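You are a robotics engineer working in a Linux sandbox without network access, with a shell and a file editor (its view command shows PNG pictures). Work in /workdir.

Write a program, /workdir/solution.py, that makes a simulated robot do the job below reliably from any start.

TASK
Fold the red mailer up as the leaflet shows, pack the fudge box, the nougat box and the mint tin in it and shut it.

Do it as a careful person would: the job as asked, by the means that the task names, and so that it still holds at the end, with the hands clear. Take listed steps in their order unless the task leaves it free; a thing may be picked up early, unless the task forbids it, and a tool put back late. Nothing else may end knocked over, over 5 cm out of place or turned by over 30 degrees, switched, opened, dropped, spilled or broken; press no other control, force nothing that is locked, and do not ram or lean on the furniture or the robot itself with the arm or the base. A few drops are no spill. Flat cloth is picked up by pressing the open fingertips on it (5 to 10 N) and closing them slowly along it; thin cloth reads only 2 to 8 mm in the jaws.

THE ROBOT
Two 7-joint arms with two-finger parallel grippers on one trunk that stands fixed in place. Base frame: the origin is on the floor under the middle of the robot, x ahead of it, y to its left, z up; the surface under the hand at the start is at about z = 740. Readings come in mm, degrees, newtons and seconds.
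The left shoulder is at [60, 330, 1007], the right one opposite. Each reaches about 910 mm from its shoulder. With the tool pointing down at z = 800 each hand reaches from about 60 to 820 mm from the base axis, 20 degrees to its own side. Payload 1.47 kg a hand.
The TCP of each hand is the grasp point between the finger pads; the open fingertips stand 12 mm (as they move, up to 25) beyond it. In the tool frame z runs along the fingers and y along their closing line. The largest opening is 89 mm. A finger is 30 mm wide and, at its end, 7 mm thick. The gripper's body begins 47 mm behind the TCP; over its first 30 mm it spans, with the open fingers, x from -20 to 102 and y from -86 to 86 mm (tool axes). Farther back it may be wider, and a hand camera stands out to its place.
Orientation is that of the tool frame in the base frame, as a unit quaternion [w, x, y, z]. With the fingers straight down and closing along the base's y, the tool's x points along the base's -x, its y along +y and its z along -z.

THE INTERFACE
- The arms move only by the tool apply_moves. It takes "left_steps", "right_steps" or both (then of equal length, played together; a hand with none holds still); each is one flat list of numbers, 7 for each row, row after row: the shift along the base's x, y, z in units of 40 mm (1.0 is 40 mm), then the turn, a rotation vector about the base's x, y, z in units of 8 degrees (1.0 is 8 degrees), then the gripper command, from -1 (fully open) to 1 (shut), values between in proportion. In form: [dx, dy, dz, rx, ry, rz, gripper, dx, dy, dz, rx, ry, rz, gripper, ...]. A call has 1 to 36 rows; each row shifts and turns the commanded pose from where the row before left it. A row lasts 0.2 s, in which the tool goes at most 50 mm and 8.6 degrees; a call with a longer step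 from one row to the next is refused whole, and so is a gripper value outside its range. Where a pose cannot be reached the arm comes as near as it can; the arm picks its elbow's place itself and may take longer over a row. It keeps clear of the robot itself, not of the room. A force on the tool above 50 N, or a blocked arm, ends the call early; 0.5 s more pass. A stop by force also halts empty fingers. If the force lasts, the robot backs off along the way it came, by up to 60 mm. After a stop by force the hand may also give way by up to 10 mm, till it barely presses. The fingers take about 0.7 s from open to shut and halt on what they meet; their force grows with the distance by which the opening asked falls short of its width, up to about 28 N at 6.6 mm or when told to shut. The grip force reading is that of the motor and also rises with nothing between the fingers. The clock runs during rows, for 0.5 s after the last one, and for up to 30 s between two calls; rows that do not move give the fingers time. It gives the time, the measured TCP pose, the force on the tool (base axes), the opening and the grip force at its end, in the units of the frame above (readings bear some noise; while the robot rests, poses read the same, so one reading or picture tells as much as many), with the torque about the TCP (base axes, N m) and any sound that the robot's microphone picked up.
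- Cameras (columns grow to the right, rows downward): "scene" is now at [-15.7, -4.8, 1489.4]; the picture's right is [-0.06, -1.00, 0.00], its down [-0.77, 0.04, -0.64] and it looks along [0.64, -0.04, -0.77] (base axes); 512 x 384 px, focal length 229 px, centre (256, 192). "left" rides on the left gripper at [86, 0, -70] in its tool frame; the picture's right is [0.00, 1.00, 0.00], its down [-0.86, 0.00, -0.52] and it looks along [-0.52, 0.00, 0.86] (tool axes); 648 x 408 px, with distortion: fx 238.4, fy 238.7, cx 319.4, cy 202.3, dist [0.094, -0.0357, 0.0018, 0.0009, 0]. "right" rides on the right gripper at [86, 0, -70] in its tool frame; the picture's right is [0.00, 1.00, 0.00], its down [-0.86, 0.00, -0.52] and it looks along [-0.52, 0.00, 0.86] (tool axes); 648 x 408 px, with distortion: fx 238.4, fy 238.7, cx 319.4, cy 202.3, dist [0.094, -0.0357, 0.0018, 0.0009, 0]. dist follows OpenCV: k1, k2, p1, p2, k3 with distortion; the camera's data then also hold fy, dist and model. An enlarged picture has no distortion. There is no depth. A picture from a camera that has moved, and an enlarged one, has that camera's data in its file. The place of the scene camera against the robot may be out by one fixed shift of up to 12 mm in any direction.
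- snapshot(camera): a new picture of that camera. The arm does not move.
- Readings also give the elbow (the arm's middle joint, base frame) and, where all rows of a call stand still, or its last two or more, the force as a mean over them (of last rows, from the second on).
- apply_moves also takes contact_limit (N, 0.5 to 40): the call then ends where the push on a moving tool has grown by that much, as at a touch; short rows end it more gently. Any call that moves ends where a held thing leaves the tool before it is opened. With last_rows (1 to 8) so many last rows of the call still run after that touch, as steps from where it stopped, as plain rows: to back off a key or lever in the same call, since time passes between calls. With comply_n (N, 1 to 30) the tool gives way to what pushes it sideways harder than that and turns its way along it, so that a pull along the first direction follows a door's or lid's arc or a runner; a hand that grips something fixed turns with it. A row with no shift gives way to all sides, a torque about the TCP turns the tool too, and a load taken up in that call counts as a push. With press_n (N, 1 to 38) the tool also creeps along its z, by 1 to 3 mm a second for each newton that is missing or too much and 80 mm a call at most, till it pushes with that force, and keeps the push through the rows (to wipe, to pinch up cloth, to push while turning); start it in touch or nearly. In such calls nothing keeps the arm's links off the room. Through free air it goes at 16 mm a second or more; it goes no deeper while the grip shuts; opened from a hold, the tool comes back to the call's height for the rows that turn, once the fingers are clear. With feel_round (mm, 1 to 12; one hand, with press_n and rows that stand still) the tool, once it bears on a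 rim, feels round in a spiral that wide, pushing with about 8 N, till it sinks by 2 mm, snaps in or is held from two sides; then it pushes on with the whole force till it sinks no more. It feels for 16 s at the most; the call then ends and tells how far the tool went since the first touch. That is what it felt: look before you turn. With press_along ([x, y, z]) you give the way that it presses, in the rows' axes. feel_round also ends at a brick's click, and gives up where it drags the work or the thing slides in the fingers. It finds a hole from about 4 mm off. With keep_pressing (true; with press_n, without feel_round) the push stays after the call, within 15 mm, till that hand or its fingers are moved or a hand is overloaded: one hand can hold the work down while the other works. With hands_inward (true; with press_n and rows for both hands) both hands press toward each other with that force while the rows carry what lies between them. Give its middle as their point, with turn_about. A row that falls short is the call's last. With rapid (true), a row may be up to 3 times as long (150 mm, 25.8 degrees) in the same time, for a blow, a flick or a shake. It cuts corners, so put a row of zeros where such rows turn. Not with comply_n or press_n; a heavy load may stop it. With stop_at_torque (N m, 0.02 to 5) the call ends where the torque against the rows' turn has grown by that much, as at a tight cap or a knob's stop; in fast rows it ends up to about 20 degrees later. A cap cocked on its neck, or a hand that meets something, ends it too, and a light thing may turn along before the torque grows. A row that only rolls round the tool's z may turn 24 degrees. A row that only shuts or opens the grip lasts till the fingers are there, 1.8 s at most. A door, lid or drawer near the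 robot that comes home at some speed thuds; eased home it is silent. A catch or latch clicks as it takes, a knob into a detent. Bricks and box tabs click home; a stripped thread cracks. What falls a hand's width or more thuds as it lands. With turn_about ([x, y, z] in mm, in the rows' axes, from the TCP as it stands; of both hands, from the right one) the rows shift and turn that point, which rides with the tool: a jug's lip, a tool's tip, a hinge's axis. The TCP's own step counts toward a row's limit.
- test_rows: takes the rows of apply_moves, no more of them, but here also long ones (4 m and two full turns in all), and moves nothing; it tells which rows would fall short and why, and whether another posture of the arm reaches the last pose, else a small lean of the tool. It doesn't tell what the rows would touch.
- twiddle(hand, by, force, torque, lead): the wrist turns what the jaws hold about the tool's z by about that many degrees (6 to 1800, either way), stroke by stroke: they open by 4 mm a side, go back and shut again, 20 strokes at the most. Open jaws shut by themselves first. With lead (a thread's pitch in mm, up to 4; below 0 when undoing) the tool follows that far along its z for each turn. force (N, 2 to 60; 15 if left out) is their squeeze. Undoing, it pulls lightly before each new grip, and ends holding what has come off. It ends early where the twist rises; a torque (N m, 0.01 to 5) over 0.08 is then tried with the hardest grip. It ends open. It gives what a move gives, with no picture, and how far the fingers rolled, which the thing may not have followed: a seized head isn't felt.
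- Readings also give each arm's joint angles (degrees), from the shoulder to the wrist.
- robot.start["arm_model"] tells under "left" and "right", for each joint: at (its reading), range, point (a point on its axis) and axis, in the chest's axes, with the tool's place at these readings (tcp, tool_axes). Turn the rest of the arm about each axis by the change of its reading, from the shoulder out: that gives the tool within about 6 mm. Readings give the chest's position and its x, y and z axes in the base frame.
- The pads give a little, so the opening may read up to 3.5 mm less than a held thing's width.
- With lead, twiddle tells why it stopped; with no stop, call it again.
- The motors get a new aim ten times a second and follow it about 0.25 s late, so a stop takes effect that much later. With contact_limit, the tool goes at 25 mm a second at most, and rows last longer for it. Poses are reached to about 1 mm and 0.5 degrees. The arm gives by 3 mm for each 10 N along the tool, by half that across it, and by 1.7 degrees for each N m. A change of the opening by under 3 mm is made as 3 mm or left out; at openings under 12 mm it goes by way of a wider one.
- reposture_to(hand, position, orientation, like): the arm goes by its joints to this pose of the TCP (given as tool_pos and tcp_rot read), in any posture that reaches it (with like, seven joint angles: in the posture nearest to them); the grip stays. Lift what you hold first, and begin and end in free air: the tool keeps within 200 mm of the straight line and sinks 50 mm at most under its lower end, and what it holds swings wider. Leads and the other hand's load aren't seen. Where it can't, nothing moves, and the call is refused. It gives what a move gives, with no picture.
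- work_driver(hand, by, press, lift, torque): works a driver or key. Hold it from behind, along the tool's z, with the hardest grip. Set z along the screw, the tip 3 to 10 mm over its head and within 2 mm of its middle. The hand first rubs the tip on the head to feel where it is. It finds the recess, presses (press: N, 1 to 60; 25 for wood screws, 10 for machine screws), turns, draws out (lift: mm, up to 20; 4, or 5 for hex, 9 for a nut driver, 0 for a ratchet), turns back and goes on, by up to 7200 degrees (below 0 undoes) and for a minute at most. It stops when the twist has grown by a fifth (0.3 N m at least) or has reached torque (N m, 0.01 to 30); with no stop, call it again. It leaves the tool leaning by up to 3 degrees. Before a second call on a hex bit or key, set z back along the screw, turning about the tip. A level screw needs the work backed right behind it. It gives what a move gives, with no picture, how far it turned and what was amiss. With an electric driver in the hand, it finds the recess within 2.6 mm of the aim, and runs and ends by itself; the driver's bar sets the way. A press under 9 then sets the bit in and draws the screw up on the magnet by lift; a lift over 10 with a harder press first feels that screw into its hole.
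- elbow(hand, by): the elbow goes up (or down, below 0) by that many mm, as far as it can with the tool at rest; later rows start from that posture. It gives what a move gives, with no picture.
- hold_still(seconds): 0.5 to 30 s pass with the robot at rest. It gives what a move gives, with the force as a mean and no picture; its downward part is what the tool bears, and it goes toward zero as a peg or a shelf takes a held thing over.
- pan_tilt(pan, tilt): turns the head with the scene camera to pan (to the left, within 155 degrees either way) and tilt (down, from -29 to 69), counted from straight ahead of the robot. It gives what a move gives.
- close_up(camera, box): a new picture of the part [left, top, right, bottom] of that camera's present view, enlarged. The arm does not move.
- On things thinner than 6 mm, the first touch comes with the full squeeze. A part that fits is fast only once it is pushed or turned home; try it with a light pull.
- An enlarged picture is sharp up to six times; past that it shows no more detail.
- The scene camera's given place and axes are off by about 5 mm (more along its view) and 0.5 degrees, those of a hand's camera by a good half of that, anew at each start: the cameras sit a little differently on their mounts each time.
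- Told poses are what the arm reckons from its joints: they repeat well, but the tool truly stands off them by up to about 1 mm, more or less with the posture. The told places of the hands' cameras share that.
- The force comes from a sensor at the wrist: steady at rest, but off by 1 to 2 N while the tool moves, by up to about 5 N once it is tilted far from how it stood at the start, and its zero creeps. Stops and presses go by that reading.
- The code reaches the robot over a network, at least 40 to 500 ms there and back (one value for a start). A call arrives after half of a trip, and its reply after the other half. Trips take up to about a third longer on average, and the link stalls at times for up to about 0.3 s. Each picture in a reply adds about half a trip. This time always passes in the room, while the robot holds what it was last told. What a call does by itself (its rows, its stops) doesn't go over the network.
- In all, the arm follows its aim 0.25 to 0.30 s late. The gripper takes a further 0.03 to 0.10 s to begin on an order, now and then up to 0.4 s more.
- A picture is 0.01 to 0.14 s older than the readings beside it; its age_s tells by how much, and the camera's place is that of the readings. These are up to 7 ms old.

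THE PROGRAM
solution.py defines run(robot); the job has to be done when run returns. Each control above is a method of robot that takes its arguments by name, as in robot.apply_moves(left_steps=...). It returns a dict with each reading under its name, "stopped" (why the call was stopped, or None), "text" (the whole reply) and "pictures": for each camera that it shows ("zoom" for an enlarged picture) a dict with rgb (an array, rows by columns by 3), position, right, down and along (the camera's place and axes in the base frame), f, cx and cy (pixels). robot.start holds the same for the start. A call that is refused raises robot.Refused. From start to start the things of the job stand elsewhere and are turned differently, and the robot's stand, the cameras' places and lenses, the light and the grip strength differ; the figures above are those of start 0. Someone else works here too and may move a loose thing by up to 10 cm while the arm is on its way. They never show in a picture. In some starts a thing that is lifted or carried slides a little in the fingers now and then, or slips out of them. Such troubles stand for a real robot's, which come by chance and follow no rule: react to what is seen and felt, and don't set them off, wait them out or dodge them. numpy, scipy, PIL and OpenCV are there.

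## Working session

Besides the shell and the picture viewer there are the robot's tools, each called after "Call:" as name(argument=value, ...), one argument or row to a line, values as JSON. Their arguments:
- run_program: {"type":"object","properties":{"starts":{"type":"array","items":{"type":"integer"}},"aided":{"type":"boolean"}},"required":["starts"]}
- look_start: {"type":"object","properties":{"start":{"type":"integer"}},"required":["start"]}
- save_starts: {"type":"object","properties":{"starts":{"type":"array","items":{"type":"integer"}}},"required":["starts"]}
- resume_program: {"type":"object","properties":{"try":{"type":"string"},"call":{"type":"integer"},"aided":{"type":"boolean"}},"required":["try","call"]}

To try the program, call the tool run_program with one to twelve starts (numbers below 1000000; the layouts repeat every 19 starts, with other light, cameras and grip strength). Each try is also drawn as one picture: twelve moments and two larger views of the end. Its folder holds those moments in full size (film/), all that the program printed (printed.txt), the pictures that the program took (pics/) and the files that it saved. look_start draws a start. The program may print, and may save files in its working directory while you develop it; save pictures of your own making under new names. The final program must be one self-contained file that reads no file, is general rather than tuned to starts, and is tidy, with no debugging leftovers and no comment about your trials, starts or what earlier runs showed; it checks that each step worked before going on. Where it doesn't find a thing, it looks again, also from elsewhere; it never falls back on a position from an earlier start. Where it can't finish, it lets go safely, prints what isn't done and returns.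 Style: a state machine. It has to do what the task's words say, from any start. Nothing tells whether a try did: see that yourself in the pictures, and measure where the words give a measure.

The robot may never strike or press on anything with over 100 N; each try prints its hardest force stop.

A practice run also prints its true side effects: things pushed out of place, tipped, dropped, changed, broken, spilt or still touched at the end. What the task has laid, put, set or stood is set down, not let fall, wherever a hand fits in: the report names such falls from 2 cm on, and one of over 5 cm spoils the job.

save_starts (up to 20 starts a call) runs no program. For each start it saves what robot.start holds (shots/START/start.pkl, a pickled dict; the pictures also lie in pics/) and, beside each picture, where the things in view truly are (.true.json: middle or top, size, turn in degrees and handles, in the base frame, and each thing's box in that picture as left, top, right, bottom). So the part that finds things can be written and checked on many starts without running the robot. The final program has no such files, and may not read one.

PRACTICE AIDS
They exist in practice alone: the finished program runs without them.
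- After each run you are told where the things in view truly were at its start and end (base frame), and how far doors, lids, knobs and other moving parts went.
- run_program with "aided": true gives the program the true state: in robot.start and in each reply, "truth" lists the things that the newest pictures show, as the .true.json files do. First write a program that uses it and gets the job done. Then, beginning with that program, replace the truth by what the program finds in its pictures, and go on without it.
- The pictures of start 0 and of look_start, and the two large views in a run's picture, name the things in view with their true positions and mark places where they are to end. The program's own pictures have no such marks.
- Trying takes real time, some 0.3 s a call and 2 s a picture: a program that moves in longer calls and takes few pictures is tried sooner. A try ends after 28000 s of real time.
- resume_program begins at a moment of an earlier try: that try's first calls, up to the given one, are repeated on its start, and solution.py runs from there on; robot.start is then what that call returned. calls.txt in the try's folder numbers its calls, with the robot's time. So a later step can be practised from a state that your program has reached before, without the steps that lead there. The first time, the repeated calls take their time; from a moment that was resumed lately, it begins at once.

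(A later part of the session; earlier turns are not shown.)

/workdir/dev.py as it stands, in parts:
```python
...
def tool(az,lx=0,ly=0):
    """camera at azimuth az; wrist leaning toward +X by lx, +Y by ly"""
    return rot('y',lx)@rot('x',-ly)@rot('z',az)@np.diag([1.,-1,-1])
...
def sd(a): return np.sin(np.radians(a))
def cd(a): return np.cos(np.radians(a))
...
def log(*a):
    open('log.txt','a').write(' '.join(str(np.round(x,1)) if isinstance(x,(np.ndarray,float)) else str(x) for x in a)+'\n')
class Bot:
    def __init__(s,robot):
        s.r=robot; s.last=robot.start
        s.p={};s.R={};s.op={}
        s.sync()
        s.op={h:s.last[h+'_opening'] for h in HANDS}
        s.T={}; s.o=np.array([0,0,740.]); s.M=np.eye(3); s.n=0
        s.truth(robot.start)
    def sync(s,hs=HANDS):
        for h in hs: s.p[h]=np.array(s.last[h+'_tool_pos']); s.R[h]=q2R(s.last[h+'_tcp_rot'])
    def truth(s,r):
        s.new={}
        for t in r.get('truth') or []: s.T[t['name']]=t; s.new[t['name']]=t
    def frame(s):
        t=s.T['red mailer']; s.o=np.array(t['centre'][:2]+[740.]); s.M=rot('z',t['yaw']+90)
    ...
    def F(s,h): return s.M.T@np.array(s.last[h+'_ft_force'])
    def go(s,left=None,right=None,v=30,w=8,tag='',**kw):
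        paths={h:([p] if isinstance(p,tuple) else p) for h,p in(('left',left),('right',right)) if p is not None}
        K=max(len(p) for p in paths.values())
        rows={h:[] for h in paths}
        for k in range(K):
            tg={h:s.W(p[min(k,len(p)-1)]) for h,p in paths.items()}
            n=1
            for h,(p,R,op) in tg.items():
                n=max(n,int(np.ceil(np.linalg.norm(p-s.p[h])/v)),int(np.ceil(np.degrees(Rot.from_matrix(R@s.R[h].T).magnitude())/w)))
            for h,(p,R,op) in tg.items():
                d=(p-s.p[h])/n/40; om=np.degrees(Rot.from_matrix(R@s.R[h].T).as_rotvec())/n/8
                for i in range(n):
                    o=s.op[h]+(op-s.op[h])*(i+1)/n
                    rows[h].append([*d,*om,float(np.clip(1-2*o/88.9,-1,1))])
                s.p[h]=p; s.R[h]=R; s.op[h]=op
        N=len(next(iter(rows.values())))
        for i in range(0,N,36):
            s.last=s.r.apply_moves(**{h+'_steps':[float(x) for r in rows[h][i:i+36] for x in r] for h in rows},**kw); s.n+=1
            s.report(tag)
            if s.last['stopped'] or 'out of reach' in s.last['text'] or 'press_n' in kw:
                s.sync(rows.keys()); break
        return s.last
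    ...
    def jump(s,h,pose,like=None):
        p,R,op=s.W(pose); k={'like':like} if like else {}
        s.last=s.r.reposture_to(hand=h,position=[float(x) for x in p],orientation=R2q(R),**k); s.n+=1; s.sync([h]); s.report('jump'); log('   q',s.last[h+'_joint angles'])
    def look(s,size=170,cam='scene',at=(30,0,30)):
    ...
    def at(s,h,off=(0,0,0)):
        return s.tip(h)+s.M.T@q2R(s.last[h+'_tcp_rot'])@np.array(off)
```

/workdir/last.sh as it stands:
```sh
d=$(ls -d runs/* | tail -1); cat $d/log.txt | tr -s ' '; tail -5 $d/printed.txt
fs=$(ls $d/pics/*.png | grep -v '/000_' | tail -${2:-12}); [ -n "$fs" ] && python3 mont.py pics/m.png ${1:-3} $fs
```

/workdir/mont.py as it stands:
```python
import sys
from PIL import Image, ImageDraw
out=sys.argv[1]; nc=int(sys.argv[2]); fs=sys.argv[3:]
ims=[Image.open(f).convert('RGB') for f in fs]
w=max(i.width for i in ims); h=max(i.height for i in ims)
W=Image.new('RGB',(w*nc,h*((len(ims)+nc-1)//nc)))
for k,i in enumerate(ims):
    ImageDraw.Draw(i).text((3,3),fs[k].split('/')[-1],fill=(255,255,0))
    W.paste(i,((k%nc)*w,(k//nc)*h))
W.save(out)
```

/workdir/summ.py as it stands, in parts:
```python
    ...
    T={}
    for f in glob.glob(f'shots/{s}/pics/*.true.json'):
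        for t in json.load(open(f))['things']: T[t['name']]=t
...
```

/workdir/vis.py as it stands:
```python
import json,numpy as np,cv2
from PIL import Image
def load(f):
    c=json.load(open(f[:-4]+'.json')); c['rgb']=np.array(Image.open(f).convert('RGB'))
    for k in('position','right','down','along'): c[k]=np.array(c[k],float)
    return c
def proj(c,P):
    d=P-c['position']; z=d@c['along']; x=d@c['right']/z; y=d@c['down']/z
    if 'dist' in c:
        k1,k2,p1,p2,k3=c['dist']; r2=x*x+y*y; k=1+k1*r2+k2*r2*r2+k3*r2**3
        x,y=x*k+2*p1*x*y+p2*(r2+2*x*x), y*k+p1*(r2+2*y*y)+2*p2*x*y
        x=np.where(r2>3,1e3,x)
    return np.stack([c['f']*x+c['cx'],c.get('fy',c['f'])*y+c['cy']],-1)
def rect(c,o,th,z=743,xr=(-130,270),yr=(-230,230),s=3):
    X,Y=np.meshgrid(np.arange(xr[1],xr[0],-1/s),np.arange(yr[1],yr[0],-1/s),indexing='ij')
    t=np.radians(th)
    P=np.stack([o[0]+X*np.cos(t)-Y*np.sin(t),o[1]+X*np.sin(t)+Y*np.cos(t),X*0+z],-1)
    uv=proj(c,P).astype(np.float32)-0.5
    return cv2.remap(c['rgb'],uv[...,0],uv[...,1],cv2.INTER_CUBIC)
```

Call:
run_program(
  starts=[7],
  aided=true,
)

```text
start 7: the program ran to its end; ended at 64 s after 50 calls; force stops 0; side effects: gift box is still touched; picture: runs/013_start7/film.png
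truly, at the start (base frame, mm): red mailer middle [529.0, 65.0, 741.0], turned -79.0 degrees; fudge box middle [484.0, -205.0, 750.0], turned -111.0 degrees; red mailer inside top [533.0, 66.0, 743.0], turned -79.0 degrees; nougat box middle [534.0, 370.0, 749.0], turned 127.0 degrees; mint tin middle [576.0, -227.0, 749.0], turned -102.0 degrees; red mailer left inner wall middle [495.0, 244.0, 741.0], turned to -0.0 degrees (shut 90.0, open 0.0); red mailer left back ear middle [582.0, 182.0, 741.0], turned to 0.0 degrees (shut 90.0, open 0.0); red mailer left wall top middle [501.0, 213.0, 741.0], turned to -0.0 degrees (shut 90.0, open 0.0); red mailer left lid wing middle [657.0, 189.0, 741.0], turned to 0.0 degrees (shut 90.0, open 0.0); red mailer left outer wall middle [507.0, 181.0, 741.0], turned to -0.0 degrees (shut 90.0, open 0.0); red mailer left front ear middle [436.0, 155.0, 741.0], turned to -0.0 degrees (shut 90.0, open 0.0); red mailer back wall middle [603.0, 80.0, 741.0], turned to -0.0 degrees (shut 90.0, open 0.0); red mailer lid middle [675.0, 93.0, 741.0], turned to -0.0 degrees (shut 90.0, open 0.0); red mailer right front ear middle [476.0, -52.0, 741.0], turned to -0.0 degrees (shut 90.0, open 0.0); red mailer tuck flap middle [744.0, 106.0, 741.0], turned to -0.0 degrees (shut 90.0, open 0.0); red mailer front wall middle [455.0, 51.0, 741.0], turned to 0.0 degrees (shut 90.0, open 0.0)
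truly, at the end (base frame, mm): red mailer middle [543.0, 69.0, 741.0], turned -79.0 degrees; fudge box middle [484.0, -205.0, 750.0], turned -111.0 degrees; red mailer inside top [547.0, 70.0, 743.0], turned -79.0 degrees; nougat box middle [534.0, 370.0, 749.0], turned 127.0 degrees; mint tin middle [576.0, -227.0, 749.0], turned -102.0 degrees; red mailer front wall middle [469.0, 54.0, 742.0], turned to 0.0 degrees (shut 90.0, open 0.0); red mailer back wall middle [617.0, 83.0, 742.0], turned to 0.2 degrees (shut 90.0, open 0.0); red mailer right front ear middle [490.0, -48.0, 742.0], turned to 0.0 degrees (shut 90.0, open 0.0); red mailer left outer wall middle [520.0, 184.0, 742.0], turned to 0.0 degrees (shut 90.0, open 0.0); red mailer left front ear middle [450.0, 158.0, 742.0], turned to 0.0 degrees (shut 90.0, open 0.0); red mailer left back ear middle [595.0, 186.0, 742.0], turned to 0.0 degrees (shut 90.0, open 0.0); red mailer left wall top middle [514.0, 216.0, 742.0], turned to -0.0 degrees (shut 90.0, open 0.0); red mailer right outer wall middle [565.0, -47.0, 742.0], turned to 0.0 degrees (shut 90.0, open 0.0); red mailer right back ear middle [635.0, -20.0, 742.0], turned to 0.0 degrees (shut 90.0, open 0.0); red mailer left inner wall middle [508.0, 247.0, 742.0], turned to -0.0 degrees (shut 90.0, open 0.0); red mailer lid middle [689.0, 98.0, 742.0], turned to 0.4 degrees (shut 90.0, open 0.0)
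truly, parts that move: red mailer left inner wall turns from 90 (shut) to 0 (open) degrees: -0 at the start, -0 to -0 on the way, -0 at the end; red mailer left back ear turns from 90 (shut) to 0 (open) degrees: 0 at the start, 0 to 0 on the way, 0 at the end; red mailer left wall top turns from 90 (shut) to 0 (open) degrees: -0 at the start, -0 to -0 on the way, -0 at the end; red mailer left lid wing turns from 90 (shut) to 0 (open) degrees: 0 at the start, 0 to 0 on the way, 0 at the end; red mailer left outer wall turns from 90 (shut) to 0 (open) degrees: -0 at the start, -0 to -0 on the way, 0 at the end; red mailer left front ear turns from 90 (shut) to 0 (open) degrees: -0 at the start, -0 to -0 on the way, 0 at the end; red mailer back wall turns from 90 (shut) to 0 (open) degrees: -0 at the start, -0 to 1.2 on the way, 0.2 at the end; red mailer lid turns from 90 (shut) to 0 (open) degrees: -0 at the start, -0 to 1.5 on the way, 0.4 at the end
```

```bash
cd /workdir; bash last.sh 2 4 | sed 's/truth \[[^]]*\]//' | paste -sd' ' | sed 's/ a /\na /g'
```

```text
#1 jump L [ 19.5 0.1 149.4] [-0.8 -1.3 0.5] 88.7 R [-182. -138.6 317.3] [ 0.3 -0.2 0. ] 88.7  q [29.4, 27.3, -13.3, 92.8, 29.9, 73.8, 18.9] #2 jump L [ 19.9 -0. 149.8] [-0.7 -1.1 0.9] 88.7 R [-115.1 -39.9 162. ] [ 0.1 -0.2 0. ] 88.7  q [46.0, 7.8, -3.4, 116.6, 0.3, 55.7, 121.5] z 0.9 [141.7 -11.4 3.2] [-2.8 0.9 8.7] [-102.5 -30.5 0.9] [-4.3 -0.9 1.9] [-100.2 -29.9 10.3] [-4.2 -2.1 0.2] [-92.5 -29.8 6.2] [-6.6 -2.1 0.3] #9  -79.0 1 {'bw': 1.1} [ 8.1 23.3 3. ] [-3.5 1.6 16.6] #12  -79.0 0 {}
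a 10 [-88.3 -30.2 6.7] [-0.3 -1.3 0.6] tq -23.0 #14  -79.0 0 {}
a 20 [-86.3 -30.5 14.4] [-0.2 -1.3 0.3] tq -9.0 #16  -79.0 0 {}
a 30 [-83.5 -30.3 20.4] [-0.5 -1.3 0.4] tq -6.0 #18  -79.0 0 {}
a 10 [-88.2 -30.3 6.8] [-0.4 -1.4 0.6] tq -23.0 #20  -79.0 0 {}
a 60 [-68.7 -30.4 36.7] [-0.4 -1.5 0.4] tq 5.0 #22  -79.0 0 {}
a 45 [-77.4 -30.4 30. ] [-0.4 -1.4 0.6] tq -8.0 #24  -79.0 0 {}
a 30 [-83.8 -29.9 21.2] [-0.3 -1.4 0.6] tq -17.0 #26  -79.0 0 {}
a 15 [-87.4 -29.9 10.1] [-0.2 -1.3 0.5] tq -18.0 #28  -79.0 0 {}
a 90 [-47.9 -30. 43. ] [-0.5 -1.2 0.4] tq 22.0 #30  -79.0 0 {}
a 75 [-58.5 -31.1 41. ] [-0.2 -1.3 0.5] tq 4.0 #32  -79.0 0 {}
a 60 [-68.9 -30.9 37.3] [-0.4 -1.4 0.6] tq -0.0 #34  -79.0 0 {}
a 45 [-77.2 -31.1 29.8] [-0.4 -1.4 0.4] tq -2.0 #36  -79.0 0 {}
a 30 [-83.6 -30.4 21.8] [-0.3 -1.2 0.6] tq -16.0 #38  -79.0 0 {}
a 120 [-27.1 -31.3 39.1] [-0.5 -1.2 0.3] tq 26.0 #40  -79.0 0 {}
a 105 [-37.1 -31.6 43. ] [-0.4 -1.4 0.6] tq 21.0 #42  -79.0 0 {}
a 90 [-47.9 -31.2 44.2] [-0.2 -1.6 0.5] tq 8.0 #44  -79.0 0 {}
a 75 [-58.6 -31.7 42.8] [-0.1 -1.3 0.7] tq -2.0 #46  -79.0 0 {}
a 60 [-69.3 -30.6 38.6] [-0.4 -1.4 0.5] tq 2.0 #48  -79.0 0 {}
a 45 [-78.1 -30.7 31.7] [-0.2 -1.3 0.7] tq -15.0 #50  -79.0 0 {}
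```

```bash
cd /workdir
cat > e1.py <<'E'
def run(robot):
    b=Bot(robot); b.frame()
    RL=tool(0,25,0); oL=(15,0,0); RR=tool(-90,-35,0)
    b.jump('left',((20,0,150),RL,89),like=[30,27,-13,93,30,74,19])
    b.jump('right',((-150,-40,150),RR,89),like=[46,8,-3,116,0,56,121])
    b.report=lambda t:0
    Y=-30; off=(0,10,0); op=20
    b.go(left=((10,25,15),RL,70,oL),right=((-160,Y,20),RR,op,off))
    b.go(left=((10,25,0),RL,70,oL),v=3); log(b.at('left',oL),b.F('left'))
    b.go(left=((-20,25,0),RL,70,oL),v=3); log(b.at('left',oL),b.F('left'))
    b.look(cam='left'); b.frame()
    b.go(left=((10-4,25,-7),RL,70,oL),right=((-130,Y,-5),RR,op,off),v=3); log(b.at('left',oL),b.F('left'))
    b.go(right=((-96,Y,-7),RR,op,off),v=3); log(b.F('right'))
    def P(a,r=44): return ((-46.5-r*cd(a)-1.3*sd(a),Y,1.3+r*sd(a)-1.3*cd(a)),RR,op,off)
    b.go(right=P(5,50),v=3)
    for a in (10,20,30,10,60,45,30,15,90,75,60,45,30,120,105,90,75,60,45):
        b.go(right=P(a),v=3); p=b.at('right',off); F=b.F('right'); log('a',a,p,F,'tq',np.round(((p[0]+46.5)*F[2]-(p[2]-1.3)*F[0]))); 
        b.look(cam='left')
E
cat dev.py e1.py > solution.py
```

```text
(no output)
```

Call:
run_program(
  starts=[4],
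  aided=true,
)

```text
start 4: the program ran to its end; ended at 60 s after 47 calls; force stops 0; side effects: gift box is still touched; picture: runs/014_start4/film.png
truly, at the start (base frame, mm): red mailer middle [467.0, -27.0, 741.0], turned -93.0 degrees; fudge box middle [488.0, -294.0, 750.0], turned -120.0 degrees; red mailer inside top [471.0, -28.0, 743.0], turned -93.0 degrees; nougat box middle [579.0, 291.0, 749.0], turned 122.0 degrees; mint tin middle [584.0, -289.0, 749.0], turned -118.0 degrees; red mailer left inner wall middle [476.0, 154.0, 741.0], turned to -0.0 degrees (shut 90.0, open 0.0); red mailer left wall top middle [474.0, 122.0, 741.0], turned to -0.0 degrees (shut 90.0, open 0.0); red mailer left outer wall middle [473.0, 90.0, 741.0], turned to -0.0 degrees (shut 90.0, open 0.0); red mailer left front ear middle [398.0, 81.0, 741.0], turned to -0.0 degrees (shut 90.0, open 0.0); red mailer right inner wall middle [458.0, -209.0, 741.0], turned to -0.0 degrees (shut 90.0, open 0.0); red mailer right wall top middle [460.0, -177.0, 741.0], turned to -0.0 degrees (shut 90.0, open 0.0); red mailer right outer wall middle [461.0, -145.0, 741.0], turned to -0.0 degrees (shut 90.0, open 0.0); red mailer right front ear middle [388.0, -129.0, 741.0], turned to -0.0 degrees (shut 90.0, open 0.0); red mailer left back ear middle [546.0, 74.0, 741.0], turned to 0.0 degrees (shut 90.0, open 0.0); red mailer right back ear middle [536.0, -136.0, 741.0], turned to 0.0 degrees (shut 90.0, open 0.0); red mailer front wall middle [392.0, -24.0, 741.0], turned to -0.0 degrees (shut 90.0, open 0.0)
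truly, at the end (base frame, mm): red mailer middle [453.0, -32.0, 741.0], turned -88.0 degrees; fudge box middle [488.0, -294.0, 750.0], turned -120.0 degrees; red mailer inside top [457.0, -32.0, 743.0], turned -88.0 degrees; nougat box middle [579.0, 291.0, 749.0], turned 122.0 degrees; mint tin middle [584.0, -289.0, 749.0], turned -118.0 degrees; red mailer front wall middle [388.0, -34.0, 764.0], turned to 50.3 degrees (shut 90.0, open 0.0); red mailer back wall middle [529.0, -29.0, 741.0], turned to -0.0 degrees (shut 90.0, open 0.0); red mailer left outer wall middle [450.0, 86.0, 742.0], turned to 0.0 degrees (shut 90.0, open 0.0); red mailer right front ear middle [392.0, -139.0, 763.0], turned to 0.0 degrees (shut 90.0, open 0.0); red mailer left front ear middle [386.0, 71.0, 763.0], turned to 0.0 degrees (shut 90.0, open 0.0); red mailer left back ear middle [524.0, 75.0, 742.0], turned to 0.0 degrees (shut 90.0, open 0.0); red mailer left wall top middle [449.0, 118.0, 742.0], turned to -0.0 degrees (shut 90.0, open 0.0); red mailer right outer wall middle [457.0, -149.0, 742.0], turned to 0.0 degrees (shut 90.0, open 0.0); red mailer right back ear middle [530.0, -134.0, 742.0], turned to 0.0 degrees (shut 90.0, open 0.0); red mailer lid middle [602.0, -27.0, 742.0], turned to 0.0 degrees (shut 90.0, open 0.0); red mailer left inner wall middle [448.0, 150.0, 742.0], turned to -0.0 degrees (shut 90.0, open 0.0)
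truly, parts that move: red mailer left inner wall turns from 90 (shut) to 0 (open) degrees: -0 at the start, -0 to -0 on the way, -0 at the end; red mailer left wall top turns from 90 (shut) to 0 (open) degrees: -0 at the start, -0 to -0 on the way, -0 at the end; red mailer left outer wall turns from 90 (shut) to 0 (open) degrees: -0 at the start, -0 to -0 on the way, 0 at the end; red mailer left front ear turns from 90 (shut) to 0 (open) degrees: -0 at the start, -0 to -0 on the way, 0 at the end; red mailer right inner wall turns from 90 (shut) to 0 (open) degrees: -0 at the start, -0 to -0 on the way, -0 at the end; red mailer right wall top turns from 90 (shut) to 0 (open) degrees: -0 at the start, -0 to -0 on the way, -0 at the end; red mailer right outer wall turns from 90 (shut) to 0 (open) degrees: -0 at the start, -0 to -0 on the way, 0 at the end; red mailer right front ear turns from 90 (shut) to 0 (open) degrees: -0 at the start, -0 to -0 on the way, 0 at the end
```

```bash
cd /workdir; bash last.sh 2 4 | paste -sd' ' | sed 's/ a /\na /g'
```

```text
#1 jump L [ 19.9 -0.1 150.4] [0.1 0.1 0.3] 88.7 R [ -37.4 -168.3 286.1] [ 0. -0.3 0.2] 88.7  q [29.3, 40.1, 7.5, 70.4, 8.4, 90.8, 31.5] #2 jump L [ 19.8 -0. 150.5] [-0. 0.2 0.2] 88.7 R [-149.9 -40.5 149.7] [-0.1 -0.1 -0.1] 88.7  q [9.9, -36.8, 53.8, 161.1, -5.4, 26.3, 159.3] [10.8 24.1 3.1] [-2. 1.4 7.9] [-15.9 23.8 3.3] [2.4 0.6 7.9] #6 truth [444.0, -28.0, 741.0] -92.0 0 {} [ 7.7 24.6 2.6] [-5.8 5.7 22.2] [-2. -0.8 -0.8]
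a 10 [-93.6 -31.8 5.3] [-6.4 -2.7 -2.2] tq 129.0 #11 truth [448.0, -29.0, 741.0] -91.0 0 {'fw': 10.9}
a 20 [-91.5 -31.8 13. ] [-6.5 -3. -2.5] tq 189.0 #13 truth [449.0, -29.0, 741.0] -91.0 0 {'fw': 18.7}
a 30 [-88.4 -31.5 20. ] [-6.4 -3.1 -1.8] tq 195.0 #15 truth [449.0, -29.0, 741.0] -91.0 0 {'fw': 26.3}
a 10 [-91.5 -30. 7.7] [-2.8 -1.2 -0.9] tq 58.0 #17 truth [449.0, -29.0, 741.0] -91.0 0 {'fw': 15.3}
a 60 [-70.5 -30.4 37. ] [-2. 1.1 -3.8] tq 164.0 #19 truth [450.0, -30.0, 741.0] -90.0 0 {'fw': 50.9}
a 45 [-79.1 -30.5 30.7] [-0.4 0.1 -1.7] tq 67.0 #21 truth [450.0, -30.0, 741.0] -90.0 0 {'fw': 40.5}
a 30 [-85.6 -30.8 21.4] [-0.6 -0. -0.3] tq 24.0 #23 truth [450.0, -30.0, 741.0] -90.0 0 {'fw': 29.3}
a 15 [-89.7 -30.3 10.9] [-0.2 -0.4 -0.2] tq 10.0 #25 truth [450.0, -30.0, 741.0] -90.0 0 {'fw': 23.0}
a 90 [-49.9 -31.5 43.4] [-3.5 -0.3 -3.6] tq 159.0 #27 truth [451.0, -31.0, 741.0] -90.0 0 {'fw': 75.5}
a 75 [-59.8 -30.4 43.4] [-1.3 0.8 -2.3] tq 86.0 #29 truth [451.0, -31.0, 741.0] -90.0 0 {'fw': 64.5}
a 60 [-70.2 -31.1 38.4] [-0.5 -0.7 -0.9] tq 39.0 #31 truth [451.0, -31.0, 741.0] -90.0 0 {'fw': 51.6}
a 45 [-78.7 -31. 31.2] [ 0. -0.4 -0.3] tq 9.0 #33 truth [451.0, -31.0, 741.0] -90.0 0 {'fw': 40.7}
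a 30 [-85. -30.8 21.7] [ 0.1 -0.4 0.1] tq -6.0 #35 truth [451.0, -31.0, 741.0] -90.0 0 {'fw': 36.5}
a 120 [-28.5 -30.8 40.2] [-3.7 -0.6 -1.6] tq 114.0 #37 truth [453.0, -32.0, 741.0] -88.0 0 {'fw': 101.9}
a 105 [-38.4 -31.1 44.1] [-2. -1.6 -0.9] tq 80.0 #39 truth [453.0, -32.0, 741.0] -88.0 0 {'fw': 87.8}
a 90 [-50. -30.8 46.1] [-1.8 -0.9 0.2] tq 79.0 #41 truth [453.0, -32.0, 741.0] -88.0 0 {'fw': 74.4}
a 75 [-60.1 -30.7 44.2] [-0.4 -0.1 0. ] tq 17.0 #43 truth [453.0, -32.0, 741.0] -88.0 0 {'fw': 62.7}
a 60 [-70.6 -31. 39.1] [ 0.1 -0.5 -0.1] tq -2.0 #45 truth [453.0, -32.0, 741.0] -88.0 0 {'fw': 50.3}
a 45 [-79.5 -30.6 32. ] [ 0.1 -0.4 0. ] tq -4.0 #47 truth [453.0, -32.0, 741.0] -88.0 0 {'fw': 50.3}
```

```bash
cd /workdir
python3 - <<'E'
s=open('/workdir/dev.py').read()
s=s.replace("s.r=robot; s.last=robot.start\n","s.r=robot; s.last=robot.start if 'left_tool_pos' in robot.start else robot.hold_still(seconds=.5)\n")
open('/workdir/dev.py','w').write(s)
E
cat > e1.py <<'E'
def run(robot):
    b=Bot(robot); b.truth(robot.snapshot(camera='left')); b.frame()
    RL=tool(0,25,0); oL=(15,0,0); RR=tool(-90,-35,0)
    b.report=lambda t:0
    Y=-20; off=(0,10,0); op=20
    b.go(left=((10,25,35),RL,70,oL)); b.sync()
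    b.go(left=((25,-5,15),RL,70,oL))
    b.go(left=((25-3,-5,-6),RL,70,oL),v=3); log(b.at('left',oL),b.F('left'))
    def P(a,r=44): return ((-46.5-r*cd(a)-1.3*sd(a),Y,1.3+r*sd(a)-1.3*cd(a)),RR,op,off)
    def st(a):
        p=b.at('right',off); F=b.F('right'); log('a',a,p,F,'tq',np.round(((p[0]+46.5)*F[2]-(p[2]-1.3)*F[0]))); 
    b.go(right=[P(a) for a in (60,80,100)],v=3); st(100); b.look(cam='left')
    robot.hold_still(seconds=30); b.last=robot.hold_still(seconds=30); st(100)
    b.go(right=[P(a) for a in (80,60,45)],v=3); b.look(cam='left')
    for k in range(4): b.go(right=[P(a) for a in (60,80,100,80,60,45)],v=6)
    b.look(cam='left')
    b.go(right=[P(a) for a in (60,80,100,120,135)],v=3); st(135); b.look(cam='left')
    b.go(left=[((30,-5,10),RL,70,oL),((130,30,100),RL,70,oL)])
    for z in (25,15,8,4,2):
        b.go(right=((-8,Y,z),RR,op,off),v=2); st(z); b.look(cam='left')
    b.go(right=[((-8,Y,30),RR,op,off),((-30,Y,50),RR,op,off),((-100,Y,50),RR,op,off)],v=4); b.look(cam='left')
    robot.hold_still(seconds=30); b.look(cam='left')
E
cat dev.py e1.py > solution.py
```

```text
(no output)
```

Call:
resume_program(
  try="runs/014_start4",
  call=47,
  aided=true,
)

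```text
start 4: the program ran to its end; ended at 196 s after 33 calls; force stops 0; side effects: gift box front is still touched; picture: runs/015_start4/film.png
truly, at the start (base frame, mm): red mailer middle [467.0, -27.0, 741.0], turned -93.0 degrees; fudge box middle [488.0, -294.0, 750.0], turned -120.0 degrees; red mailer inside top [471.0, -28.0, 743.0], turned -93.0 degrees; nougat box middle [579.0, 291.0, 749.0], turned 122.0 degrees; mint tin middle [584.0, -289.0, 749.0], turned -118.0 degrees; red mailer left inner wall middle [476.0, 154.0, 741.0], turned to -0.0 degrees (shut 90.0, open 0.0); red mailer left wall top middle [474.0, 122.0, 741.0], turned to -0.0 degrees (shut 90.0, open 0.0); red mailer left outer wall middle [473.0, 90.0, 741.0], turned to -0.0 degrees (shut 90.0, open 0.0); red mailer left front ear middle [398.0, 81.0, 741.0], turned to -0.0 degrees (shut 90.0, open 0.0); red mailer right inner wall middle [458.0, -209.0, 741.0], turned to -0.0 degrees (shut 90.0, open 0.0); red mailer right wall top middle [460.0, -177.0, 741.0], turned to -0.0 degrees (shut 90.0, open 0.0); red mailer right outer wall middle [461.0, -145.0, 741.0], turned to -0.0 degrees (shut 90.0, open 0.0); red mailer right front ear middle [388.0, -129.0, 741.0], turned to -0.0 degrees (shut 90.0, open 0.0); red mailer left back ear middle [546.0, 74.0, 741.0], turned to 0.0 degrees (shut 90.0, open 0.0); red mailer right back ear middle [536.0, -136.0, 741.0], turned to 0.0 degrees (shut 90.0, open 0.0); red mailer front wall middle [392.0, -24.0, 741.0], turned to -0.0 degrees (shut 90.0, open 0.0)
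truly, at the end (base frame, mm): red mailer middle [464.0, -33.0, 741.0], turned -88.0 degrees; red mailer inside top [468.0, -33.0, 743.0], turned -88.0 degrees; nougat box middle [579.0, 291.0, 749.0], turned 122.0 degrees; mint tin middle [584.0, -289.0, 749.0], turned -118.0 degrees; red mailer front wall middle [436.0, -34.0, 763.0], turned to 130.1 degrees (shut 90.0, open 0.0); red mailer back wall middle [540.0, -30.0, 742.0], turned to 0.0 degrees (shut 90.0, open 0.0); red mailer right front ear middle [436.0, -138.0, 765.0], turned to -11.5 degrees (shut 90.0, open 0.0); red mailer right outer wall middle [468.0, -150.0, 742.0], turned to 0.1 degrees (shut 90.0, open 0.0); red mailer left back ear middle [534.0, 75.0, 742.0], turned to 0.0 degrees (shut 90.0, open 0.0); red mailer lid middle [613.0, -28.0, 741.0], turned to -0.0 degrees (shut 90.0, open 0.0); red mailer left front ear middle [429.0, 71.0, 765.0], turned to -11.5 degrees (shut 90.0, open 0.0); red mailer right back ear middle [542.0, -135.0, 742.0], turned to 0.3 degrees (shut 90.0, open 0.0); red mailer left outer wall middle [460.0, 85.0, 742.0], turned to 0.2 degrees (shut 90.0, open 0.0); red mailer right wall top middle [469.0, -183.0, 742.0], turned to 0.0 degrees (shut 90.0, open 0.0); red mailer left lid wing middle [610.0, 70.0, 742.0], turned to 0.0 degrees (shut 90.0, open 0.0); red mailer right lid wing middle [616.0, -125.0, 742.0], turned to 0.0 degrees (shut 90.0, open 0.0)
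truly, parts that move: red mailer left inner wall turns from 90 (shut) to 0 (open) degrees: -0 at the start, -0 to -0 on the way, -0 at the end; red mailer left wall top turns from 90 (shut) to 0 (open) degrees: -0 at the start, -0 to -0 on the way, -0 at the end; red mailer left outer wall turns from 90 (shut) to 0 (open) degrees: -0 at the start, -0 to 0.2 on the way, 0.2 at the end; red mailer left front ear turns from 90 (shut) to 0 (open) degrees: -0 at the start, -28.3 to -0 on the way, -11.5 at the end; red mailer right inner wall turns from 90 (shut) to 0 (open) degrees: -0 at the start, -0 to -0 on the way, -0 at the end; red mailer right wall top turns from 90 (shut) to 0 (open) degrees: -0 at the start, -0 to -0 on the way, 0 at the end; red mailer right outer wall turns from 90 (shut) to 0 (open) degrees: -0 at the start, -0 to 0.1 on the way, 0.1 at the end; red mailer right front ear turns from 90 (shut) to 0 (open) degrees: -0 at the start, -28.3 to -0 on the way, -11.5 at the end
```

```bash
cd /workdir; bash last.sh 2 2
```

```text
[23.7 -6.4 2.8] [-3.5 3.7 15. ]
a 100 [-41.4 -19.7 44.9] [-3.1 -1.6 -0.9] tq 129.0
#6 truth [453.0, -33.0, 741.0] -88.0 0 {'fw': 97.2}
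a 100 [-40.4 -19.8 45.1] [-2.7 -1.4 -0.7] tq 112.0
#8 truth [454.0, -33.0, 741.0] -88.0 0 {'fw': 54.9}
#13 truth [454.0, -33.0, 741.0] -88.0 0 {'fw': 54.9}
a 135 [-16.8 -19.6 34.6] [-2.4 -1.5 3. ] tq 167.0
#15 truth [454.0, -33.0, 741.0] -88.0 0 {'fw': 132.4}
a 25 [ -7.5 -18.8 28.6] [-2.4 0.1 4.9] tq 257.0
#18 truth [465.0, -32.0, 741.0] -88.0 0 {'fw': 135.4, 'rfe': -0.8, 'lfe': -0.8}
a 15 [ -4.8 -18.9 24. ] [-0.2 -2.1 14. ] tq 587.0
#20 truth [465.0, -32.0, 741.0] -88.0 0 {'fw': 140.7, 'rfe': -7.0, 'lfe': -7.0}
a 8 [ -3. -18.9 19.5] [ 0.1 -3.5 21.8] tq 947.0
#22 truth [465.0, -32.0, 741.0] -88.0 0 {'fw': 144.9, 'rfe': -16.3, 'lfe': -16.3}
a 4 [ -1.6 -18.7 17.1] [ 2.2 -3.9 24.1] tq 1047.0
#24 truth [465.0, -32.0, 741.0] -88.0 0 {'fw': 147.8, 'rfe': -23.3, 'lfe': -23.3}
a 2 [ -0.2 -18.7 15.5] [ 3.8 -3.4 23.6] tq 1039.0
#26 truth [465.0, -32.0, 741.0] -88.0 0 {'fw': 149.7, 'rfe': -28.3, 'lfe': -28.3}
#28 truth [464.0, -33.0, 741.0] -88.0 0 {'fw': 131.3, 'rfe': -11.5, 'lfe': -11.5}
#29 truth [464.0, -33.0, 741.0] -88.0 0 {'fw': 130.1, 'rfe': -11.5, 'lfe': -11.5}
```

```bash
cd /workdir; d=runs/015_start4; python3 mont.py pics/m.png 2 $(ls $d/pics/*left.png | tail -1) $(ls $d/film/*.png | tail -1); tail -8 $d/calls.txt
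```

```text
73 161.8 s apply_moves
74 161.9 s snapshot
75 162.7 s apply_moves
76 162.7 s snapshot
77 164.8 s apply_moves
78 164.8 s snapshot
79 195.4 s hold_still
80 195.5 s snapshot
```

View /workdir/pics/m.png

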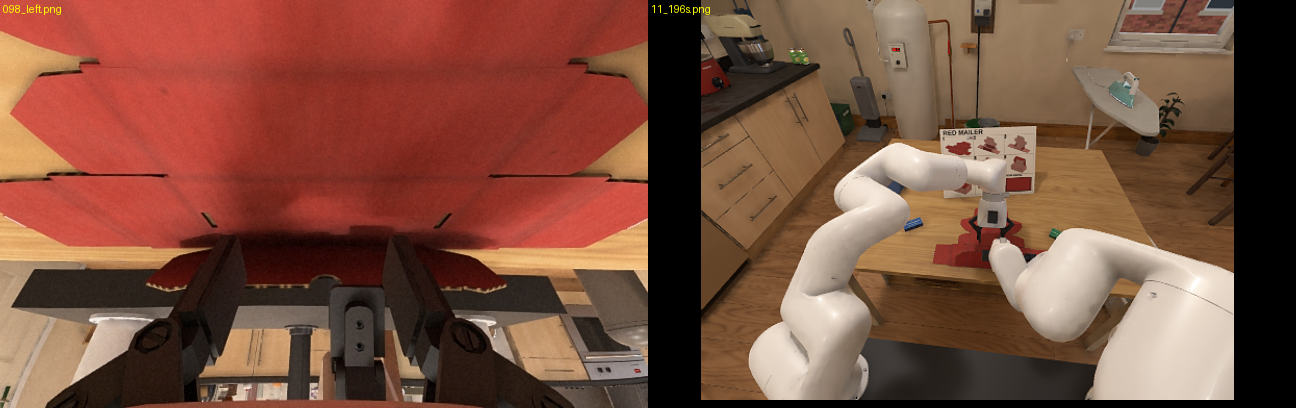

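```bash
cd /workdir
python3 - <<'E'
s=open('/workdir/dev.py').read()
s=s.replace("                s.sync(rows.keys()); break","                if 'contact_limit' not in kw: log('!!',tag,[l[:220] for l in s.last['text'].split('\\n') if 'stopped' in l or 'reach' in l])\n                s.sync(rows.keys()); break")
open('/workdir/dev.py','w').write(s)
E
cat > e1.py <<'E'
def run(robot):
    b=Bot(robot); b.truth(robot.snapshot(camera='left')); b.frame()
    RL=tool(0,25,0); oL=(15,0,0); RR=tool(-90,-25,0)
    b.report=lambda t:0
    Y=-20; off=(0,10,0); op=20
    b.go(left=((10,25,35),RL,70,oL)); b.sync()
    RL=tool(0,30,0)
    b.go(left=((30,-5,15),RL,70,oL))
    b.go(left=((30-3,-5,-8),RL,70,oL),v=3); log(b.at('left',oL),b.F('left'))
    def P(a,r=44): return ((-46.5-r*cd(a)-1.3*sd(a),Y,1.3+r*sd(a)-1.3*cd(a)),RR,op,off)
    def st(a):
        p=b.at('right',off); F=b.F('right'); log('a',a,F,'tq',np.round(((p[0]+46.5)*F[2]-(p[2]-1.3)*F[0]))); 
    for n in (0,1,1,2,4,8):
        b.go(right=[P(a) for a in (60,80,100,120,137)],v=4); b.look(cam='left')
        for k in range(n): b.last=robot.hold_still(seconds=30)
        st(n)
        b.go(right=[P(a) for a in (120,100,80,60)],v=4); b.look(cam='left')
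    for k in range(4): b.last=robot.hold_still(seconds=30)
    b.look(cam='left')
E
cat dev.py e1.py > solution.py
```

```text
(no output)
```

Call:
resume_program(
  try="runs/014_start4",
  call=47,
  aided=true,
)

```text
start 4: the program ran to its end; ended at 724 s after 50 calls; force stops 0; side effects: gift box is still touched; picture: runs/016_start4/film.png
truly, at the start (base frame, mm): red mailer middle [467.0, -27.0, 741.0], turned -93.0 degrees; fudge box middle [488.0, -294.0, 750.0], turned -120.0 degrees; red mailer inside top [471.0, -28.0, 743.0], turned -93.0 degrees; nougat box middle [579.0, 291.0, 749.0], turned 122.0 degrees; mint tin middle [584.0, -289.0, 749.0], turned -118.0 degrees; red mailer left inner wall middle [476.0, 154.0, 741.0], turned to -0.0 degrees (shut 90.0, open 0.0); red mailer left wall top middle [474.0, 122.0, 741.0], turned to -0.0 degrees (shut 90.0, open 0.0); red mailer left outer wall middle [473.0, 90.0, 741.0], turned to -0.0 degrees (shut 90.0, open 0.0); red mailer left front ear middle [398.0, 81.0, 741.0], turned to -0.0 degrees (shut 90.0, open 0.0); red mailer right inner wall middle [458.0, -209.0, 741.0], turned to -0.0 degrees (shut 90.0, open 0.0); red mailer right wall top middle [460.0, -177.0, 741.0], turned to -0.0 degrees (shut 90.0, open 0.0); red mailer right outer wall middle [461.0, -145.0, 741.0], turned to -0.0 degrees (shut 90.0, open 0.0); red mailer right front ear middle [388.0, -129.0, 741.0], turned to -0.0 degrees (shut 90.0, open 0.0); red mailer left back ear middle [546.0, 74.0, 741.0], turned to 0.0 degrees (shut 90.0, open 0.0); red mailer right back ear middle [536.0, -136.0, 741.0], turned to 0.0 degrees (shut 90.0, open 0.0); red mailer front wall middle [392.0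, -24.0, 741.0], turned to -0.0 degrees (shut 90.0, open 0.0)
truly, at the end (base frame, mm): red mailer middle [454.0, -33.0, 741.0], turned -88.0 degrees; fudge box middle [488.0, -294.0, 750.0], turned -120.0 degrees; red mailer inside top [458.0, -33.0, 743.0], turned -88.0 degrees; nougat box middle [579.0, 291.0, 749.0], turned 122.0 degrees; mint tin middle [584.0, -289.0, 749.0], turned -118.0 degrees; red mailer front wall middle [401.0, -35.0, 769.0], turned to 77.2 degrees (shut 90.0, open 0.0); red mailer back wall middle [530.0, -31.0, 741.0], turned to 0.0 degrees (shut 90.0, open 0.0); red mailer right front ear middle [405.0, -140.0, 768.0], turned to -0.7 degrees (shut 90.0, open 0.0); red mailer right back ear middle [532.0, -136.0, 742.0], turned to 0.0 degrees (shut 90.0, open 0.0); red mailer right outer wall middle [458.0, -151.0, 741.0], turned to 0.0 degrees (shut 90.0, open 0.0); red mailer left back ear middle [524.0, 74.0, 742.0], turned to 0.0 degrees (shut 90.0, open 0.0); red mailer lid middle [603.0, -28.0, 741.0], turned to -0.0 degrees (shut 90.0, open 0.0); red mailer left outer wall middle [450.0, 84.0, 741.0], turned to 0.0 degrees (shut 90.0, open 0.0); red mailer left front ear middle [398.0, 70.0, 768.0], turned to -0.7 degrees (shut 90.0, open 0.0); red mailer right wall top middle [460.0, -183.0, 742.0], turned to -0.0 degrees (shut 90.0, open 0.0); red mailer right lid wing middle [607.0, -126.0, 741.0], turned to 0.0 degrees (shut 90.0, open 0.0)
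truly, parts that move: red mailer left inner wall turns from 90 (shut) to 0 (open) degrees: -0 at the start, -0 to -0 on the way, -0 at the end; red mailer left wall top turns from 90 (shut) to 0 (open) degrees: -0 at the start, -0 to -0 on the way, -0 at the end; red mailer left outer wall turns from 90 (shut) to 0 (open) degrees: -0 at the start, -0 to -0 on the way, 0 at the end; red mailer left front ear turns from 90 (shut) to 0 (open) degrees: -0 at the start, -0.8 to -0 on the way, -0.7 at the end; red mailer right inner wall turns from 90 (shut) to 0 (open) degrees: -0 at the start, -0 to -0 on the way, -0 at the end; red mailer right wall top turns from 90 (shut) to 0 (open) degrees: -0 at the start, -0 to -0 on the way, -0 at the end; red mailer right outer wall turns from 90 (shut) to 0 (open) degrees: -0 at the start, -0 to -0 on the way, 0 at the end; red mailer right front ear turns from 90 (shut) to 0 (open) degrees: -0 at the start, -0.8 to -0 on the way, -0.7 at the end
```

```bash
cd /workdir; bash last.sh 2 2
```

```text
!! ['stopped in row 2 (left hand): the held thing left the tool; the commanded pose is now the measured one']
[29.1 -6.7 2.6] [-3.3 4.2 19.5]
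#6 truth [452.0, -32.0, 741.0] -88.0 0 {'fw': 134.1}
a 0 [-6. -1.4 2.6] tq 271.0
#8 truth [452.0, -32.0, 741.0] -88.0 0 {'fw': 68.6}
#10 truth [452.0, -32.0, 741.0] -88.0 0 {'fw': 134.3}
a 1 [-4.1 -1.2 3.4] tq 235.0
#12 truth [453.0, -33.0, 741.0] -88.0 0 {'fw': 78.3, 'rfe': -0.8, 'lfe': -0.8}
#14 truth [453.0, -33.0, 741.0] -88.0 0 {'fw': 134.4, 'rfe': -0.8, 'lfe': -0.8}
a 1 [-3.1 -1.3 3.5] tq 206.0
#16 truth [453.0, -33.0, 741.0] -88.0 0 {'fw': 78.2, 'rfe': -0.8, 'lfe': -0.8}
#18 truth [453.0, -33.0, 741.0] -88.0 0 {'fw': 134.0, 'rfe': -0.8, 'lfe': -0.8}
a 2 [-2.4 -1.1 2.9] tq 165.0
#20 truth [453.0, -33.0, 741.0] -88.0 0 {'fw': 77.6, 'rfe': -0.7, 'lfe': -0.7}
#22 truth [453.0, -33.0, 741.0] -88.0 0 {'fw': 133.8, 'rfe': -0.7, 'lfe': -0.7}
a 4 [-2.2 -0.7 1.7] tq 122.0
#24 truth [454.0, -33.0, 741.0] -88.0 0 {'fw': 77.0, 'rfe': -0.7, 'lfe': -0.7}
#26 truth [454.0, -33.0, 741.0] -88.0 0 {'fw': 133.7, 'rfe': -0.7, 'lfe': -0.7}
a 8 [-3.6 -0.6 0.9] tq 143.0
#28 truth [454.0, -33.0, 741.0] -88.0 0 {'fw': 77.3, 'rfe': -0.7, 'lfe': -0.7}
#29 truth [454.0, -33.0, 741.0] -88.0 0 {'fw': 77.2, 'rfe': -0.7, 'lfe': -0.7}
```

```bash
cd /workdir
python3 - <<'E'
from vis import *
import glob,pickle
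ims=[]
for s in range(19):
    T={}
    for f in glob.glob(f'shots/{s}/pics/*.true.json'):
        for t in json.load(open(f))['things']: T[t['name']]=t
    c=load(f'shots/{s}/pics/000_scene.png')
    im=rect(c,(0,0),0,z=740,xr=(50,1000),yr=(-600,600),s=.32).copy()
    for x in range(100,1000,100):
        r=int((1000-x)*.32); cv2.line(im,(0,r),(12,r),(255,255,255)); cv2.putText(im,str(x//100),(14,r+4),0,.35,(255,255,0))
    cv2.line(im,(192,0),(192,400),(0,255,0)); cv2.putText(im,str(s),(340,20),0,.6,(255,255,0),2)
    ims.append(im)
ims.append(ims[0]*0)
Image.fromarray(np.vstack([np.hstack(ims[i*5:i*5+5]) for i in range(4)])).save('pics/m.png')
E
```

```text
(no output)
```

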